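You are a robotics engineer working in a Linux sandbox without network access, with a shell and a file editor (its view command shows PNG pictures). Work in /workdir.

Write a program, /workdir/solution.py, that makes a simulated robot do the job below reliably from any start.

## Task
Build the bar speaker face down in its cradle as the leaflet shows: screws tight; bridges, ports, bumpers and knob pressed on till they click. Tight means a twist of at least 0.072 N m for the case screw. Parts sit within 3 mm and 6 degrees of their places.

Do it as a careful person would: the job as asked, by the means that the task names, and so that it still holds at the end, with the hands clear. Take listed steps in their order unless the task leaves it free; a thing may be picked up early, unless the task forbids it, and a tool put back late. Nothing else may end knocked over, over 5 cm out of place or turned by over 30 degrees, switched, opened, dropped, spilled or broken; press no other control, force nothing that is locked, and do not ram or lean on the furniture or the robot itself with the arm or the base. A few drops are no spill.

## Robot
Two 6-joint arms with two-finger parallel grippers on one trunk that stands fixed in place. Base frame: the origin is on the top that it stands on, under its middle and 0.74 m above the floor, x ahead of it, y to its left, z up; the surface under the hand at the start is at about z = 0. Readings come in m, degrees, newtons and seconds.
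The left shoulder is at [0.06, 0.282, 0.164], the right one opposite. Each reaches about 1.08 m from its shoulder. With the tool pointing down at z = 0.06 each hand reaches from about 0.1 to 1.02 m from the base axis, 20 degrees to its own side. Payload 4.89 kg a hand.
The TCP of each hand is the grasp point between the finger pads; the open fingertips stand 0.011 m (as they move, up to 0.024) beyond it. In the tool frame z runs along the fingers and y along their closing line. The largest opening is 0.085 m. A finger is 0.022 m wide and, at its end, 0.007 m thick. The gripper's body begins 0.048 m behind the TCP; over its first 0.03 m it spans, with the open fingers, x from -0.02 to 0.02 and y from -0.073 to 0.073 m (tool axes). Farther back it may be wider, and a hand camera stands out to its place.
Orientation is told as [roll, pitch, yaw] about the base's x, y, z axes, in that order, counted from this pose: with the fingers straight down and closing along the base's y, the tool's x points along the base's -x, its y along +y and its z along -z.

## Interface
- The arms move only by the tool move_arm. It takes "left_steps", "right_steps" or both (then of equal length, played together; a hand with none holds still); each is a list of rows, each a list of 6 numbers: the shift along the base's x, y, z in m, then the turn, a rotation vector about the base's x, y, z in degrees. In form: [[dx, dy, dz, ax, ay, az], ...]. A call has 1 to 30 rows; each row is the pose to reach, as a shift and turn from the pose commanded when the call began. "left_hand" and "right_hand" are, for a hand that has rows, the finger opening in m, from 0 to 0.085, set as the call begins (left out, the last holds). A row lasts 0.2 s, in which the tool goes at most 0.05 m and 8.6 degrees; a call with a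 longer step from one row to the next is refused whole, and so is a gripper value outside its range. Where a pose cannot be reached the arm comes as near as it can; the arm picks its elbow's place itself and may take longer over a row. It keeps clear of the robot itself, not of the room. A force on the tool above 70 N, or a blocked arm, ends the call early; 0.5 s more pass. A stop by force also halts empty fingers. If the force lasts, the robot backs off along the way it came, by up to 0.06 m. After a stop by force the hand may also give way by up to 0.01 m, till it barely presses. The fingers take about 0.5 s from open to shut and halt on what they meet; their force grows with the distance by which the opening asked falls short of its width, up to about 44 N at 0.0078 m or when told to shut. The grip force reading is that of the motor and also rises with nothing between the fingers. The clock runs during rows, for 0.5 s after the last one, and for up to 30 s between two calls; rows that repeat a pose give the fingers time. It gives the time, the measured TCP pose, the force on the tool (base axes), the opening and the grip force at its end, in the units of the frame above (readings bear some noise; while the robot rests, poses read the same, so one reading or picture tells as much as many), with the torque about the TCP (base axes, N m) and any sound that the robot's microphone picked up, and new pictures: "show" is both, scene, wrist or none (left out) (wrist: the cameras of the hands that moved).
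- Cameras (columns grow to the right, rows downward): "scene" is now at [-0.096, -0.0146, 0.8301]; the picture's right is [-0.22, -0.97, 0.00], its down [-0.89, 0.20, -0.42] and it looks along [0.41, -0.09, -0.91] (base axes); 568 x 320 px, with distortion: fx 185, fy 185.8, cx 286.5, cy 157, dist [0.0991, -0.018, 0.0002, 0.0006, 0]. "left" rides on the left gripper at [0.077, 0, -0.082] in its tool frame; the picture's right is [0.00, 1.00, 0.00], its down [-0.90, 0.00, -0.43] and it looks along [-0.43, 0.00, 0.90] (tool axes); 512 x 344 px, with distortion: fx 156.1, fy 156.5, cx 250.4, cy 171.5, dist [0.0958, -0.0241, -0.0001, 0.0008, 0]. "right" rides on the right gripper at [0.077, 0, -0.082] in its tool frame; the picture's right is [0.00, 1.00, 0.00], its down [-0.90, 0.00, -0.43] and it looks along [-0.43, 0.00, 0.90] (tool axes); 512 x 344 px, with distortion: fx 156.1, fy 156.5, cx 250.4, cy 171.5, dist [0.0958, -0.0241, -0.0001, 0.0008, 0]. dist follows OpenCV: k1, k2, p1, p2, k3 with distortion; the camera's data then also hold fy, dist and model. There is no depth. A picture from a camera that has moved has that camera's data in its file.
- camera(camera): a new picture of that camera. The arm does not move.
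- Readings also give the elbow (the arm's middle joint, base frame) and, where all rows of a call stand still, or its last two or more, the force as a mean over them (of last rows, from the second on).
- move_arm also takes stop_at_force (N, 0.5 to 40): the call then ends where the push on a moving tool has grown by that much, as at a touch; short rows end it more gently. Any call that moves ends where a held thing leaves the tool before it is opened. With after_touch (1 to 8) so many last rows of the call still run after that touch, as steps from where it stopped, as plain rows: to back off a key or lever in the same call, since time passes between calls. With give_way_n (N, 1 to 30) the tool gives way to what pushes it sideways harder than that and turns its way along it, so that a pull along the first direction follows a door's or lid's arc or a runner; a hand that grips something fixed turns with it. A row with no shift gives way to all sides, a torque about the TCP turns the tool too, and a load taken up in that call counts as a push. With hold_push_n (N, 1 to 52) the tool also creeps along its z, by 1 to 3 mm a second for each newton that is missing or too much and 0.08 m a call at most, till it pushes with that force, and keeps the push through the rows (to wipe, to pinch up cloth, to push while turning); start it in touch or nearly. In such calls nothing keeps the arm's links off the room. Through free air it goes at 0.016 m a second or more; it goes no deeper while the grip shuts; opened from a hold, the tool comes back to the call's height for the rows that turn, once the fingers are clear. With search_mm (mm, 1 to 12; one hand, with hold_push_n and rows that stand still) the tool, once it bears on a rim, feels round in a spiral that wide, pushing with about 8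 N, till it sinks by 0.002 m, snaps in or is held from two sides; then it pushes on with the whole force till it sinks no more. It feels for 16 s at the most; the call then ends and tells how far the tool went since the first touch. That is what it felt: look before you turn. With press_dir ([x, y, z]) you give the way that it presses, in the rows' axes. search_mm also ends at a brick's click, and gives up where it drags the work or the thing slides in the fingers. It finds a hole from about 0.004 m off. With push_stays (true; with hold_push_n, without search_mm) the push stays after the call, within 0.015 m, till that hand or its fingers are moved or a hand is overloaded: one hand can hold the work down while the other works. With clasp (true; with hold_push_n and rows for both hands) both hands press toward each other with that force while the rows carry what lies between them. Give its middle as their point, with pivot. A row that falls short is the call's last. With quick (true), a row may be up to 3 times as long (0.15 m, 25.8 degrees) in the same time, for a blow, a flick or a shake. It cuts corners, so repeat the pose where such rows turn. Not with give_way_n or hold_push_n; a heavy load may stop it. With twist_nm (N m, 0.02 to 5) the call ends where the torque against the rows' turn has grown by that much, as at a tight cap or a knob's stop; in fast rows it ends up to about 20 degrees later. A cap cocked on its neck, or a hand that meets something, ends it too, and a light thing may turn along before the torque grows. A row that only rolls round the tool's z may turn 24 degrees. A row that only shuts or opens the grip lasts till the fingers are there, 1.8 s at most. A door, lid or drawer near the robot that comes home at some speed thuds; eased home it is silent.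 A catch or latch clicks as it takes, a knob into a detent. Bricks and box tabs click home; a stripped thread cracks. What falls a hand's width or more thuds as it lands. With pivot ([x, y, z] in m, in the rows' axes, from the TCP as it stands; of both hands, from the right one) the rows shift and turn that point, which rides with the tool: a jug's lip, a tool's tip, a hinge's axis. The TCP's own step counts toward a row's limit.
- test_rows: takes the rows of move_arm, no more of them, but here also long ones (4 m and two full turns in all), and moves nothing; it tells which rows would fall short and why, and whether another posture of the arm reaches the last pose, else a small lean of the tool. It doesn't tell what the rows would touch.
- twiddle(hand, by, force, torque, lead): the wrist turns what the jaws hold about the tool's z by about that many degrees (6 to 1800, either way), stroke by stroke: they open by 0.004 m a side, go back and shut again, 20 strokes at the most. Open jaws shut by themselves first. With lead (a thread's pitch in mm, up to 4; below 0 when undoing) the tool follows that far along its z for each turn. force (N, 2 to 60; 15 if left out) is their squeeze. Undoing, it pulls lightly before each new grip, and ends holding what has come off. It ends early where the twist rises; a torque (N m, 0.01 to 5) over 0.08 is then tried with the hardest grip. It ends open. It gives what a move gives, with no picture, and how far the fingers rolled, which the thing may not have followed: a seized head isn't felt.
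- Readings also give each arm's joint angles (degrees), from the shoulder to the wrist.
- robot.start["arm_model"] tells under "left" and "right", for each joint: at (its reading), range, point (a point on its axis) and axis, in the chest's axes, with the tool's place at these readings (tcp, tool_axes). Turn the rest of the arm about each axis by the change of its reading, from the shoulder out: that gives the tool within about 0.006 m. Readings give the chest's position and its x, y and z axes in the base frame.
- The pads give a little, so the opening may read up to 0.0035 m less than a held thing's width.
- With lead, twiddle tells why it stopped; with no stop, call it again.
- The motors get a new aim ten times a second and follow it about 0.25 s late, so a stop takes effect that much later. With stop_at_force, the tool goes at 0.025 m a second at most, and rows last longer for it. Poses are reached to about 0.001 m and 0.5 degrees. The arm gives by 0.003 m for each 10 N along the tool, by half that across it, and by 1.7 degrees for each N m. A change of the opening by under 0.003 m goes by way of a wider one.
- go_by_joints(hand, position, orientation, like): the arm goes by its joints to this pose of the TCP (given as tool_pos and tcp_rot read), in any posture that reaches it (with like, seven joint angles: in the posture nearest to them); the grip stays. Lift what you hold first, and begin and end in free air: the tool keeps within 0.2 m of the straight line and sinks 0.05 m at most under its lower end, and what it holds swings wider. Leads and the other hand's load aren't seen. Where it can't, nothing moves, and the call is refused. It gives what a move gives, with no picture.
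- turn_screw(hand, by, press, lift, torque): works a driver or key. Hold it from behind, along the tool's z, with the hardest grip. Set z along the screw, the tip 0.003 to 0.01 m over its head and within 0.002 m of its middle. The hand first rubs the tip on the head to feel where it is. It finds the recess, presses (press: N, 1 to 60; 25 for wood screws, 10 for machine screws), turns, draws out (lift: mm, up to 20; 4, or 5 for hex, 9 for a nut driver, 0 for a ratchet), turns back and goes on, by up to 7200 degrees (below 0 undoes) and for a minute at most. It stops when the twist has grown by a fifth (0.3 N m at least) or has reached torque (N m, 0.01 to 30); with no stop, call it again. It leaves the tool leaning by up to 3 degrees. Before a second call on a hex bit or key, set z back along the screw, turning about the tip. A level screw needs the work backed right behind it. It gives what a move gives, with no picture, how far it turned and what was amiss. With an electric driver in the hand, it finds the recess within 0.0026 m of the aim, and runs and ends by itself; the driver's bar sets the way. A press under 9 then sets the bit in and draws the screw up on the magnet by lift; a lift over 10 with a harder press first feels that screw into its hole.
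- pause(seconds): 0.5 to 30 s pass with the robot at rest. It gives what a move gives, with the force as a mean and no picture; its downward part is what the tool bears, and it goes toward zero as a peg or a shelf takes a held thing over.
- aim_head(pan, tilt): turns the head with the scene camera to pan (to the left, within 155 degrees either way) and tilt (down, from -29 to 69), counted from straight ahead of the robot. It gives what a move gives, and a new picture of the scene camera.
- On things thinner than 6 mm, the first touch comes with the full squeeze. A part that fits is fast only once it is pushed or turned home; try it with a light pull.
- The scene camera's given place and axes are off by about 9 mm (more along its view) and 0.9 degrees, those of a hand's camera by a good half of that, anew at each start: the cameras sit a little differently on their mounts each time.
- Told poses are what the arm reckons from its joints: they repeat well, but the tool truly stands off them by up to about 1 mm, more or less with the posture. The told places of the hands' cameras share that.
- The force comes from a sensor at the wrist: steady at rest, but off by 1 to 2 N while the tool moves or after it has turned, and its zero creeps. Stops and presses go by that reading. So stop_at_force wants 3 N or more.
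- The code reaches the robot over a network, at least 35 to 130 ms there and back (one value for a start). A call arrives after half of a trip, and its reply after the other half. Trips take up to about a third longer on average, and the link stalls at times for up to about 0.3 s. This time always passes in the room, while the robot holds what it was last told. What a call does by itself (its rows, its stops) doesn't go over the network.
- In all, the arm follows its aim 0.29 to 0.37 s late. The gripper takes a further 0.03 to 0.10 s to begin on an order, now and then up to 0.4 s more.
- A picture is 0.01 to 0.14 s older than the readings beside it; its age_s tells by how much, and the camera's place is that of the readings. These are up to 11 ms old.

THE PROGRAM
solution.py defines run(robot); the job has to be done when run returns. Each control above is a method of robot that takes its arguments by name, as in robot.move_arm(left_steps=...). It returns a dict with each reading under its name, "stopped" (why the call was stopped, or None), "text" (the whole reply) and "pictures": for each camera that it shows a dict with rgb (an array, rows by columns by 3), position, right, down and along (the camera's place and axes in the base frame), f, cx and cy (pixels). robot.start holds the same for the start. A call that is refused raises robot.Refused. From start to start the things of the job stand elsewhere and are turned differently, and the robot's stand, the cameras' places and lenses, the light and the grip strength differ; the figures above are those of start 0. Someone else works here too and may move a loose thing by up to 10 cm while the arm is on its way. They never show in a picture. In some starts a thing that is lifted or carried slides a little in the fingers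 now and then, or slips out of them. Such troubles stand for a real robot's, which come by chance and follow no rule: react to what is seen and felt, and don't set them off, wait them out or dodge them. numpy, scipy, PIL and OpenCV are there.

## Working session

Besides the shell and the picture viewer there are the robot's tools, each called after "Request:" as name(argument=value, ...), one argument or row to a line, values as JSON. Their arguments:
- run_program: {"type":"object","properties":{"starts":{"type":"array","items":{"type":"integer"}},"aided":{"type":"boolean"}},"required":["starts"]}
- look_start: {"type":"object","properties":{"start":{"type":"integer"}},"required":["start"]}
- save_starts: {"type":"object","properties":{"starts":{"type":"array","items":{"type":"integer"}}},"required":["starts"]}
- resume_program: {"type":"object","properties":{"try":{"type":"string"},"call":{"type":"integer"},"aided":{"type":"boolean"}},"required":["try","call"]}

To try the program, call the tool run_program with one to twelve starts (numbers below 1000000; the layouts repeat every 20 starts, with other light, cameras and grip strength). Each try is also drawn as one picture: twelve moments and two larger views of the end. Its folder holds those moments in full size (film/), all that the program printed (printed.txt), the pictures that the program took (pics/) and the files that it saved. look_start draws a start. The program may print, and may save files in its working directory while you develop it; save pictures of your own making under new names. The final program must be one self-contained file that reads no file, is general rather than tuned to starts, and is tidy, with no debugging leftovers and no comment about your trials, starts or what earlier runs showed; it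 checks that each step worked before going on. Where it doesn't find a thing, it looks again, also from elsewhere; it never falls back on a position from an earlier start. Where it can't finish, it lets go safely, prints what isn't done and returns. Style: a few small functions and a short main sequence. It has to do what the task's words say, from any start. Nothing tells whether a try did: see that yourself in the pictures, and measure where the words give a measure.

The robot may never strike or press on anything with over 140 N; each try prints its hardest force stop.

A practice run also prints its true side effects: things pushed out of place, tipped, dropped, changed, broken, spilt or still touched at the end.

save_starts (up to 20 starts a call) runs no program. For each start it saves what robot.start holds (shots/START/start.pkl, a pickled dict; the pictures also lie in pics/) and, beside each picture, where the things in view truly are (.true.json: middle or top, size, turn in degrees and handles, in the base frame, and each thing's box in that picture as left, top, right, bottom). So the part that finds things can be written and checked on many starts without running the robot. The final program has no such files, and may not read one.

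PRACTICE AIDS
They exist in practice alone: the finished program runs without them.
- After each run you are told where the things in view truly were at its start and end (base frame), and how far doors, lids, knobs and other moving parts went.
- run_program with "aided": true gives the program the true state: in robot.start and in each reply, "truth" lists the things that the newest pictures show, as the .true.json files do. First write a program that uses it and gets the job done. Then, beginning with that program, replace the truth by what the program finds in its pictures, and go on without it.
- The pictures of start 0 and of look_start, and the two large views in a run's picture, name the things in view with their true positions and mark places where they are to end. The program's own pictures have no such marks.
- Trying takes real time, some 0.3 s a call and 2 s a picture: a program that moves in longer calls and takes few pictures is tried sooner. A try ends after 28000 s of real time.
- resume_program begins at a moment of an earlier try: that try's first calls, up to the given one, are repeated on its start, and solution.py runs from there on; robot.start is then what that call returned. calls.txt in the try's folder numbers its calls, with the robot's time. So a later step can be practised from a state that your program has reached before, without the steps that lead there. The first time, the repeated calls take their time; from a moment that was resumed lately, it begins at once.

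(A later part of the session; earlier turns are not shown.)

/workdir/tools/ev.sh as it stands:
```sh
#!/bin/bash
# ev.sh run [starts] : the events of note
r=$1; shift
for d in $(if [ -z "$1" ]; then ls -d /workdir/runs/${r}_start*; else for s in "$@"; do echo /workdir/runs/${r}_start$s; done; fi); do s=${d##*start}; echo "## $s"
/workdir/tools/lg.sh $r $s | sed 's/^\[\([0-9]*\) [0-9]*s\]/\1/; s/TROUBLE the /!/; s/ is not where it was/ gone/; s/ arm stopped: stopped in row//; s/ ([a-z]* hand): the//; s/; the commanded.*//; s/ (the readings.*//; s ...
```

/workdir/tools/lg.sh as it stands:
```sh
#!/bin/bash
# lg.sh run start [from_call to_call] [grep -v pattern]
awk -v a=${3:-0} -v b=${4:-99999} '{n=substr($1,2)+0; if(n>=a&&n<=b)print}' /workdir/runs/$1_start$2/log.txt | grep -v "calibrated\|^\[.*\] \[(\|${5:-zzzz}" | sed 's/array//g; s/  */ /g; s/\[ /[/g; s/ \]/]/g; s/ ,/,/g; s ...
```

Request:
run_program(
  starts=[150,151,157,158,159,140],
  aided=true,
)

```text
start 150: the program ran to its end; ended at 2201 s after 1401 calls; force stops 0; side effects: none; picture: runs/034_start150/film.png
truly, at the start (base frame, m): front housing middle [0.418, 0.013, 0.022], turned -92.0 degrees; steel mesh disc middle [0.211, 0.286, 0.003], turned -96.0 degrees; bar driver middle [0.571, 0.361, 0.012], turned -122.0 degrees; steel mesh disc middle [0.225, 0.528, 0.003], turned -68.0 degrees; bar driver middle [0.131, 0.078, 0.012], turned 51.0 degrees; blue cell pack middle [0.443, 0.227, 0.01], turned -9.0 degrees; sound board middle [0.526, 0.513, 0.024], turned -113.0 degrees; rear shell middle [0.413, -0.285, 0.019], turned 3.0 degrees; driver bridge middle [0.471, 0.351, 0.004], turned -87.0 degrees; driver bridge middle [0.425, 0.318, 0.004], turned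 -96.0 degrees; case screw middle [0.34, -0.203, 0.01], turned 141.0 degrees; bass port middle [0.323, 0.472, 0.011], turned -74.0 degrees; bass port middle [0.337, 0.256, 0.011], turned 85.0 degrees; rubber bumper middle [0.279, 0.308, 0.006], turned -150.0 degrees; ribbed knob middle [0.367, 0.352, 0.008], turned 36.0 degrees; leaflet middle [0.617, 0.026, 0.133], turned -90.0 degrees
truly, at the end (base frame, m): front housing middle [0.29, 0.021, 0.034], turned -90.0 degrees; bar driver middle [0.425, 0.132, 0.012], turned 70.0 degrees; rear shell middle [0.291, 0.021, 0.055], turned -90.0 degrees; driver bridge middle [0.425, 0.318, 0.004], turned -96.0 degrees; case screw middle [0.325, 0.181, 0.057], turned 89.0 degrees; case screw middle [0.256, -0.139, 0.057], turned 87.0 degrees; bass port middle [0.317, -0.056, 0.055], turned -113.0 degrees; rubber bumper middle [0.292, -0.101, 0.064], turned -58.0 degrees; bass port middle [0.316, 0.1, 0.055], turned 86.0 degrees; rubber bumper middle [0.291, 0.143, 0.064], turned -125.0 degrees; ribbed knob middle [0.279, -0.027, 0.067], turned -30.0 degrees; medium coil middle [0.28, -0.875, 0.011], turned -90.0 degrees; large coil middle [0.28, -0.95, 0.014], turned -90.0 degrees
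GAVE UP the mesh disc is not where it was
GAVE UP the mesh disc is not where it was
GAVE UP the driver did not go in
GAVE UP the driver does not sit in its place
GAVE UP the bridge did not go in

start 151: the program ran to its end; ended at 2515 s after 1783 calls; force stops 0; side effects: none; picture: runs/034_start151/film.png
truly, at the start (base frame, m): front housing middle [0.448, 0.007, 0.022], turned -91.0 degrees; steel mesh disc middle [0.519, 0.447, 0.003], turned 163.0 degrees; bar driver middle [0.109, 0.189, 0.012], turned 22.0 degrees; steel mesh disc middle [0.46, 0.28, 0.003], turned 101.0 degrees; bar driver middle [0.248, 0.416, 0.012], turned -89.0 degrees; blue cell pack middle [0.34, 0.389, 0.01], turned 73.0 degrees; sound board middle [0.371, 0.294, 0.024], turned 66.0 degrees; rear shell middle [0.318, -0.284, 0.019], turned 1.0 degrees; driver bridge middle [0.109, 0.311, 0.004], turned -151.0 degrees; driver bridge middle [0.552, 0.294, 0.004], turned 116.0 degrees; case screw middle [0.253, -0.2, 0.01], turned 12.0 degrees; bass port middle [0.212, 0.263, 0.011], turned -116.0 degrees; rubber bumper middle [0.277, 0.268, 0.006], turned -78.0 degrees; bass port middle [0.439, 0.42, 0.011], turned -86.0 degrees; rubber bumper middle [0.252, 0.563, 0.006], turned -4.0 degrees; ribbed knob middle [0.165, 0.549, 0.008], turned -58.0 degrees
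truly, at the end (base frame, m): front housing middle [0.291, 0.021, 0.034], turned -90.0 degrees; rear shell middle [0.292, 0.022, 0.055], turned -90.0 degrees; driver bridge middle [0.084, 0.339, 0.004], turned 164.0 degrees; case screw middle [0.256, -0.139, 0.057], turned 57.0 degrees; bass port middle [0.317, -0.056, 0.055], turned 157.0 degrees; rubber bumper middle [0.292, 0.144, 0.064], turned -119.0 degrees; bass port middle [0.317, 0.1, 0.055], turned -112.0 degrees; rubber bumper middle [0.292, -0.1, 0.064], turned -135.0 degrees; ribbed knob middle [0.28, -0.027, 0.067], turned 18.0 degrees; medium coil middle [0.28, -0.875, 0.011], turned -90.0 degrees; large coil middle [0.28, -0.95, 0.014], turned -90.0 degrees
GAVE UP the bridge is out of reach
GAVE UP no screw was found

start 157: the program ran to its end; ended at 2094 s after 1429 calls; force stops 0; side effects: none; picture: runs/034_start157/film.png
truly, at the start (base frame, m): front housing middle [0.443, 0.029, 0.022], turned -92.0 degrees; steel mesh disc middle [0.088, 0.101, 0.003], turned 142.0 degrees; bar driver middle [0.388, 0.267, 0.012], turned -84.0 degrees; steel mesh disc middle [0.19, 0.428, 0.003], turned 163.0 degrees; bar driver middle [0.417, 0.346, 0.012], turned -180.0 degrees; blue cell pack middle [0.137, 0.299, 0.01], turned 6.0 degrees; sound board middle [0.352, 0.427, 0.024], turned -24.0 degrees; rear shell middle [0.399, -0.277, 0.019], turned -2.0 degrees; driver bridge middle [0.506, 0.275, 0.004], turned 26.0 degrees; driver bridge middle [0.542, 0.401, 0.004], turned 88.0 degrees; case screw middle [0.377, -0.186, 0.01], turned -21.0 degrees; bass port middle [0.151, 0.503, 0.011], turned -159.0 degrees; rubber bumper middle [0.172, 0.142, 0.006],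 turned -170.0 degrees; bass port middle [0.266, 0.443, 0.011], turned 174.0 degrees; rubber bumper middle [0.633, 0.265, 0.006], turned -2.0 degrees; ribbed knob middle [0.471, 0.453, 0.008], turned -73.0 degrees
truly, at the end (base frame, m): front housing middle [0.291, 0.019, 0.034], turned -90.0 degrees; sound board middle [0.292, -0.02, 0.045], turned -90.0 degrees; rear shell middle [0.292, 0.018, 0.055], turned -90.0 degrees; case screw middle [0.326, 0.179, 0.057], turned -108.0 degrees; case screw middle [0.256, -0.141, 0.057], turned 43.0 degrees; bass port middle [0.321, 0.092, 0.067], turned 24.0 degrees; rubber bumper middle [0.292, 0.14, 0.064], turned 166.0 degrees; bass port middle [0.518, 0.226, 0.011], turned -121.0 degrees; ribbed knob middle [0.28, -0.03, 0.067], turned -148.0 degrees; medium coil middle [0.28, -0.875, 0.011], turned -90.0 degrees; large coil middle [0.28, -0.95, 0.014], turned -90.0 degrees
GAVE UP no bumper was found
GAVE UP the port did not go in
GAVE UP the port is out of reach

start 158: the program ran to its end; ended at 2107 s after 1470 calls; force stops 0; side effects: bar back is still touched; picture: runs/034_start158/film.png
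truly, at the start (base frame, m): front housing middle [0.436, -0.088, 0.022], turned -91.0 degrees; steel mesh disc middle [0.094, 0.149, 0.003], turned 112.0 degrees; bar driver middle [0.15, 0.016, 0.012], turned 10.0 degrees; steel mesh disc middle [0.109, 0.237, 0.003], turned -89.0 degrees; bar driver middle [0.221, 0.417, 0.012], turned -136.0 degrees; blue cell pack middle [0.389, 0.389, 0.01], turned -107.0 degrees; sound board middle [0.41, 0.251, 0.024], turned -72.0 degrees; rear shell middle [0.369, -0.374, 0.019], turned 7.0 degrees; driver bridge middle [0.314, 0.223, 0.004], turned -60.0 degrees; driver bridge middle [0.567, 0.252, 0.004], turned -22.0 degrees; rubber bumper middle [0.292, 0.301, 0.006], turned 60.0 degrees; bass port middle [0.652, 0.243, 0.011], turned 32.0 degrees; rubber bumper middle [0.476, 0.221, 0.006], turned 50.0 degrees; ribbed knob middle [0.424, 0.153, 0.008], turned -76.0 degrees; leaflet middle [0.618, -0.052, 0.133], turned -88.0 degrees
truly, at the end (base frame, m): front housing middle [0.29, -0.08, 0.034], turned -90.0 degrees; steel mesh disc middle [0.29, 0.032, 0.018], turned 79.0 degrees; bar driver middle [0.424, 0.059, 0.012], turned 131.0 degrees; steel mesh disc middle [0.265, 0.016, 0.033], turned -154.0 degrees; bar driver middle [0.285, -0.117, 0.027], turned -87.0 degrees; blue cell pack middle [0.289, -0.051, 0.025], turned 90.0 degrees; sound board middle [0.399, 0.227, 0.024], turned 0.0 degrees; rear shell middle [0.355, -0.33, 0.095], turned -9.0 degrees; driver bridge middle [0.29, -0.191, 0.049], turned -90.0 degrees; driver bridge middle [0.29, 0.032, 0.05], turned -91.0 degrees; case screw middle [0.194, -0.567, 0.01], turned -18.0 degrees; case screw middle [0.146, -0.087, 0.01], turned 4.0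 degrees; bass port middle [0.141, 0.316, 0.011], turned 124.0 degrees; bass port middle [0.652, 0.243, 0.011], turned 32.0 degrees; ribbed knob middle [0.424, 0.153, 0.008], turned -76.0 degrees; cross screwdriver middle [0.415, -0.505, 0.015], turned 6.0 degrees
GAVE UP no mesh disc was found
GAVE UP the driver did not go in
GAVE UP the driver does not sit in its place
GAVE UP the sound board did not go in
CRASH

start 159: the program ran to its end; ended at 3138 s after 2158 calls; force stops 0; side effects: none; picture: runs/034_start159/film.png
truly, at the start (base frame, m): front housing middle [0.427, 0.061, 0.022], turned -88.0 degrees; steel mesh disc middle [0.424, 0.549, 0.003], turned 151.0 degrees; bar driver middle [0.191, 0.482, 0.012], turned -152.0 degrees; steel mesh disc middle [0.239, 0.374, 0.003], turned 95.0 degrees; bar driver middle [0.123, 0.114, 0.012], turned -93.0 degrees; blue cell pack middle [0.407, 0.292, 0.01], turned -93.0 degrees; sound board middle [0.153, 0.283, 0.024], turned 133.0 degrees; rear shell middle [0.371, -0.296, 0.019], turned 0.0 degrees; driver bridge middle [0.577, 0.359, 0.004], turned 174.0 degrees; driver bridge middle [0.531, 0.424, 0.004], turned 153.0 degrees; case screw middle [0.461, -0.434, 0.01], turned -95.0 degrees; case screw middle [0.361, -0.226, 0.01], turned 19.0 degrees; bass port middle [0.504, 0.283, 0.011], turned -140.0 degrees; rubber bumper middle [0.045, 0.31, 0.006], turned 49.0 degrees; bass port middle [0.29, 0.44, 0.011], turned -17.0 degrees; rubber bumper middle [0.293, 0.492, 0.006], turned 103.0 degrees
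truly, at the end (base frame, m): front housing middle [0.289, 0.019, 0.039], turned -88.0 degrees; steel mesh disc middle [0.284, 0.131, 0.024], turned 17.0 degrees; bar driver middle [0.424, 0.18, 0.012], turned -77.0 degrees; steel mesh disc middle [0.323, -0.043, 0.037], turned 79.0 degrees; bar driver middle [0.287, 0.131, 0.039], turned -137.0 degrees; blue cell pack middle [0.422, 0.079, 0.01], turned -83.0 degrees; sound board middle [0.3, -0.018, 0.049], turned -66.0 degrees; rear shell middle [0.37, -0.296, 0.019], turned 180.0 degrees; driver bridge middle [0.294, -0.093, 0.055], turned 91.0 degrees; driver bridge middle [0.284, 0.13, 0.056], turned 99.0 degrees; bass port middle [0.504, 0.283, 0.011], turned -140.0 degrees; rubber bumper middle [0.045, 0.31, 0.006], turned 49.0 degrees; bass port middle [0.29, 0.44, 0.011], turned -17.0 degrees; rubber bumper middle [0.293, 0.492, 0.006], turned 103.0 degrees; ribbed knob middle [0.414, 0.436, 0.008], turned -151.0 degrees; medium coil middle [0.28, -0.875, 0.011], turned -90.0 degrees
GAVE UP no mesh disc was found
GAVE UP the driver does not sit in its place
GAVE UP no sound board was found
GAVE UP INJECTED
GAVE UP the rear shell did not go in

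start 140: the program ran to its end; ended at 1479 s after 1043 calls; force stops 0; side effects: none; picture: runs/034_start140/film.png
truly, at the start (base frame, m): front housing middle [0.426, -0.1, 0.022], turned -91.0 degrees; steel mesh disc middle [0.181, -0.08, 0.003], turned -77.0 degrees; bar driver middle [0.211, 0.206, 0.012], turned 142.0 degrees; steel mesh disc middle [0.036, 0.235, 0.003], turned 91.0 degrees; bar driver middle [0.12, 0.016, 0.012], turned 86.0 degrees; blue cell pack middle [0.461, 0.122, 0.01], turned -80.0 degrees; sound board middle [0.351, 0.448, 0.024], turned -8.0 degrees; rear shell middle [0.424, -0.383, 0.019], turned 0.0 degrees; driver bridge middle [0.288, 0.344, 0.004], turned 59.0 degrees; driver bridge middle [0.584, 0.211, 0.004], turned -16.0 degrees; bass port middle [0.161, 0.093, 0.011], turned 3.0 degrees; rubber bumper middle [0.505, 0.244, 0.006], turned 114.0 degrees; bass port middle [0.31, 0.165, 0.011], turned 58.0 degrees; rubber bumper middle [0.381, 0.138, 0.006], turned 153.0 degrees; ribbed knob middle [0.404, 0.338, 0.008], turned 106.0 degrees; leaflet middle [0.623, -0.089, 0.133], turned -88.0 degrees
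truly, at the end (base frame, m): front housing middle [0.29, -0.081, 0.034], turned -90.0 degrees; steel mesh disc middle [0.292, 0.031, 0.018], turned -119.0 degrees; bar driver middle [0.289, -0.193, 0.033], turned 78.0 degrees; steel mesh disc middle [0.289, -0.194, 0.018], turned 101.0 degrees; bar driver middle [0.292, 0.031, 0.033], turned 161.0 degrees; blue cell pack middle [0.425, -0.228, 0.01], turned 180.0 degrees; sound board middle [0.297, -0.128, 0.024], turned 170.0 degrees; rear shell middle [0.423, -0.383, 0.019], turned 1.0 degrees; driver bridge middle [0.291, 0.031, 0.049], turned 90.0 degrees; driver bridge middle [0.289, -0.193, 0.05], turned -91.0 degrees; bass port middle [0.161, 0.093, 0.011], turned 3.0 degrees; rubber bumper middle [0.505, 0.244, 0.006], turned 114.0 degrees; bass port middle [0.31, 0.165, 0.011], turned 58.0 degrees; rubber bumper middle [0.381, 0.138, 0.006], turned 153.0 degrees; ribbed knob middle [0.404, 0.338, 0.008], turned 106.0 degrees; medium coil middle [0.28, -0.975, 0.011], turned -90.0 degrees
GAVE UP no sound board was found
GAVE UP the cell pack did not go in
GAVE UP the rear shell did not go in
```

```bash
cd /workdir; cat > tools/ev2.sh <<'EOF'
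#!/bin/bash
# compact events for the drop tests
/workdir/tools/ev.sh "$@" | sed -E 's/[0-9]+ press \{[^|]*\| //g; s/[0-9]+ survey for [^|]*\| /s/g; s/ \| [0-9]+ LOST [a-z ]*\[[^]]*\] \[([0-9-]*)[0-9.]* ([0-9-]*)[^|]*/ \1,\2 /g; s/!*TROUBLE INJECTED/DROP/g; s/[0-9]+ set aside [^]]*\]/aside/g; s/[0-9]+ NOTE //g; s/[0-9]+ p\[[^|]*\| /p/g; s/[0-9]+ twist [^|]*\| //g; s/, /,/g' | grep -v '^<[a-z]*> \(aside 0 | \)*$' | cut -c1-${W:-330}
EOF
chmod +x tools/ev2.sh; tools/ev2.sh 034
```

```text
## 140
<mesh> ssaside 0 | 224 DROP 356,59 | done [(290 32 18 0) (290 -192 18 0)] | 
<bridge> 334 DROP 289,148 | done [(290 32 50 0) (584 211 4 0)] | 404 DROP 290,-79 | done [(289 33 50 0) (290 -191 50 0)] | 
<sound> 468 DROP 296,-105 | sssss616 TROUBLE no sound board was found | sssss739 TROUBLE no sound board was found | sssss850 TROUBLE no sound board was found | GAVE UP no sound board was found [(295 -87 36 98)] | 
<cell> 867 !cell pack did not go in | 871 DROP 403,-200 | 915 !cell pack did not go in | aside 0 | 938 !cell pack did not go in | GAVE UP the cell pack did not go in [(289 -50 65 0)] | aside 0 | 
<rear> 961 !rear shell did not go in | aside 0 | 981 DROP 354,-228 | 1011 !rear shell did not go in | aside 0 | 1034 !rear shell did not go in | GAVE UP the rear shell did not go in [(290 -79 100 0)] | aside 0 | 
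## 150
<front> 119 DROP 332,22 | done [(290 21 34 0)] | 
<mesh> aside 0 | 185 DROP 288,132 | 285 pressed 15 5.9 | 291 !mesh disc does not sit in its place 289,132 | 326 MISSED | 350 !mesh disc gone | 364 MISSED | 390 !mesh disc gone | GAVE UP the mesh disc gone [(289 133 24 0) (289 134 18 0)] | 400 MISSED | 426 !mesh disc gone | 440 MISSED | 464 !mesh disc gone | 474 MISSED | 498 !mes
<driver> 555 !driver did not go in | aside 0 | 578 !driver did not go in | 582 DROP 323,131 | 661 !driver did not go in | GAVE UP the driver did not go in [(290 131 39 0) (290 133 77 0)] | aside 0 | 681 DROP 370,43 | 733 !driver does not sit in its place | aside 0 | 766 !driver does not sit in its place | aside 0 | 799 !driver d
<bridge> 822 !bridge did not go in | aside 0 | 845 !bridge did not go in | aside 0 | 868 !bridge did not go in | aside 0 | 891 !bridge did not go in | GAVE UP the bridge did not go in [(289 132 94 0) (425 318 4 0)] | aside 0 | 
<screw> pp1034 DROP 209,-86 | done [(207 -302 10 0) (131 -264 10 0) (256 -140 57 0)] | 1129 DROP 167,-180 | done [(254 181 57 0) (326 -140 57 0) (325 181 57 0) (256 -140 57 0)] | 
<bumper> s1243 DROP 292,227 | done [(291 -101 64 0) (291 143 64 0)] | 
<knob> 1350 DROP 337,225 | done [(279 -27 67 0)] | 
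## 151
<bridge> 253 DROP 487,252 | done [(109 311 4 0) (291 131 50 0)] | s329 MISSED | 350 !bridge gone | 350 !bridge is out of reach | 350 !bridge is out of reach | 350 !bridge is out of reach | GAVE UP the bridge is out of reach [(84 339 4 0) (291 131 50 0)] | 
<cell> s405 !cell pack did not go in | 409 DROP 424,228 | done [(290 51 25 0)] | 
<screw> pppp556 DROP 207,-109 | done [(256 181 57 0) (325 -140 57 0) (296 -174 14 0)] | sssss870 TROUBLE no screw was found | sssss1091 TROUBLE no screw was found | sssss1289 TROUBLE no screw was found | sssss1487 TROUBLE no screw was found | GAVE UP no screw was found [(325 -140 57 0) (296 -174 14 0)] | 
<bumper> aside 0 | 1543 DROP 289,-102 | done [(292 144 64 0) (292 -100 64 0)] | 
<port> 1633 DROP 246,156 | done [(317 -56 55 0) (317 100 55 0)] | 
<knob> s1716 DROP 232,471 | aside 0 | done [] | 
## 157
<mesh> sssaside 0 | 230 DROP 384,97 | done [(289 132 18 0) (289 -92 18 0)] | 
<driver> 314 DROP 355,148 | done [(290 -92 33 0) (290 132 33 0)] | 
<cell> 442 DROP 333,253 | done [(288 51 25 0)] | 
<screw> ppp620 !screw gone | 
<bumper> 690 DROP 503,264 | sssss826 TROUBLE no bumper was found | sssss922 TROUBLE no bumper was found | sssss1018 TROUBLE no bumper was found | GAVE UP no bumper was found [(291 141 64 0)] | 
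<port> aside 0 | 1052 DROP 342,131 | aside 180 | aside 99 | aside 0 | 1214 !port did not go in | aside 0 | 1242 pressed 15 12.7 | 1243 pressed 30 11.9 | 1244 pressed 48 10.6 | 1250 !port does not sit in its place 316,96 | aside 0 | 1308 !port did not go in | GAVE UP the port did not go in [(323 94 67 94) (314 98 100 0)] | aside 
## 158
<front> 118 !left 9 slip 288,-73 | 
<mesh> ss212 !right 10 slip 193,34 | sssss497 TROUBLE no mesh disc was found | sssss717 TROUBLE no mesh disc was found | sssss948 TROUBLE no mesh disc was found | GAVE UP no mesh disc was found [(290 32 18 0) (261 6 34 158)] | 
<driver> aside 0 | 981 !driver did not go in | 985 DROP 423,60 | 1027 !driver did not go in | aside 0 | 1050 !driver did not go in | GAVE UP the driver did not go in [(150 16 12 0) (289 32 77 0)] | aside 0 | 1070 DROP 289,-190 | 1103 MET SOMETHING 69.2 0.1 | 1104 MISSED | 1128 !driver gone | 1136 MET SOMETHING 69.2 0.1 | 1137 MI
<sound> 1265 DROP 373,142 | 1307 !sound board did not go in | aside 0 | 1330 !sound board did not go in | aside 0 | 1353 !sound board did not go in | GAVE UP the sound board did not go in [(289 -118 86 3)] | aside 0 | 
<cell> 1373 DROP 336,160 | 1415 !cell pack did not go in | aside 0 | done [(288 -52 25 0)] | 
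<rear> 1467 !rear shell did not go in | 1469 CRASH Traceback (most recent call last): | 
## 159
<mesh> aside 0 | 179 DROP 290,-90 | sssss515 TROUBLE no mesh disc was found | sssss789 TROUBLE no mesh disc was found | sssss1085 TROUBLE no mesh disc was found | GAVE UP no mesh disc was found [(318 -39 33 24)] | 
<driver> 1097 !right 8 slip 280,130 | aside 0 | 1178 !left 8 slip 378,88 | 1230 !driver does not sit in its place | aside 0 | 1263 !driver does not sit in its place | aside 0 | 1296 !driver does not sit in its place | GAVE UP the driver does not sit in its place [(290 -92 77 1) (290 133 33 0)] | aside 0 | 
<bridge> 1316 DROP 343,196 | done [(577 359 4 0) (291 132 50 0)] | 1378 DROP 499,267 | done [(291 -92 50 0) (291 132 50 0)] | 
<sound> s1464 DROP 285,14 | sssss1693 TROUBLE no sound board was found | sssss1837 TROUBLE no sound board was found | sssss1969 TROUBLE no sound board was found | GAVE UP no sound board was found [(284 25 54 20)] | 
<cell> s1998 !cell pack did not go in | aside 0 | 2021 !cell pack did not go in | aside 0 | 2044 !cell pack did not go in | 2048 DROP | GAVE UP INJECTED [(290 50 69 0)] 361,194 | 
<rear> 2094 !rear shell did not go in | aside 0 | 2117 !rear shell did not go in | 2119 !right 6 slip 304,-42 | 2149 !rear shell did not go in | GAVE UP the rear shell did not go in [(290 20 99 0)] | aside 0 | 
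```

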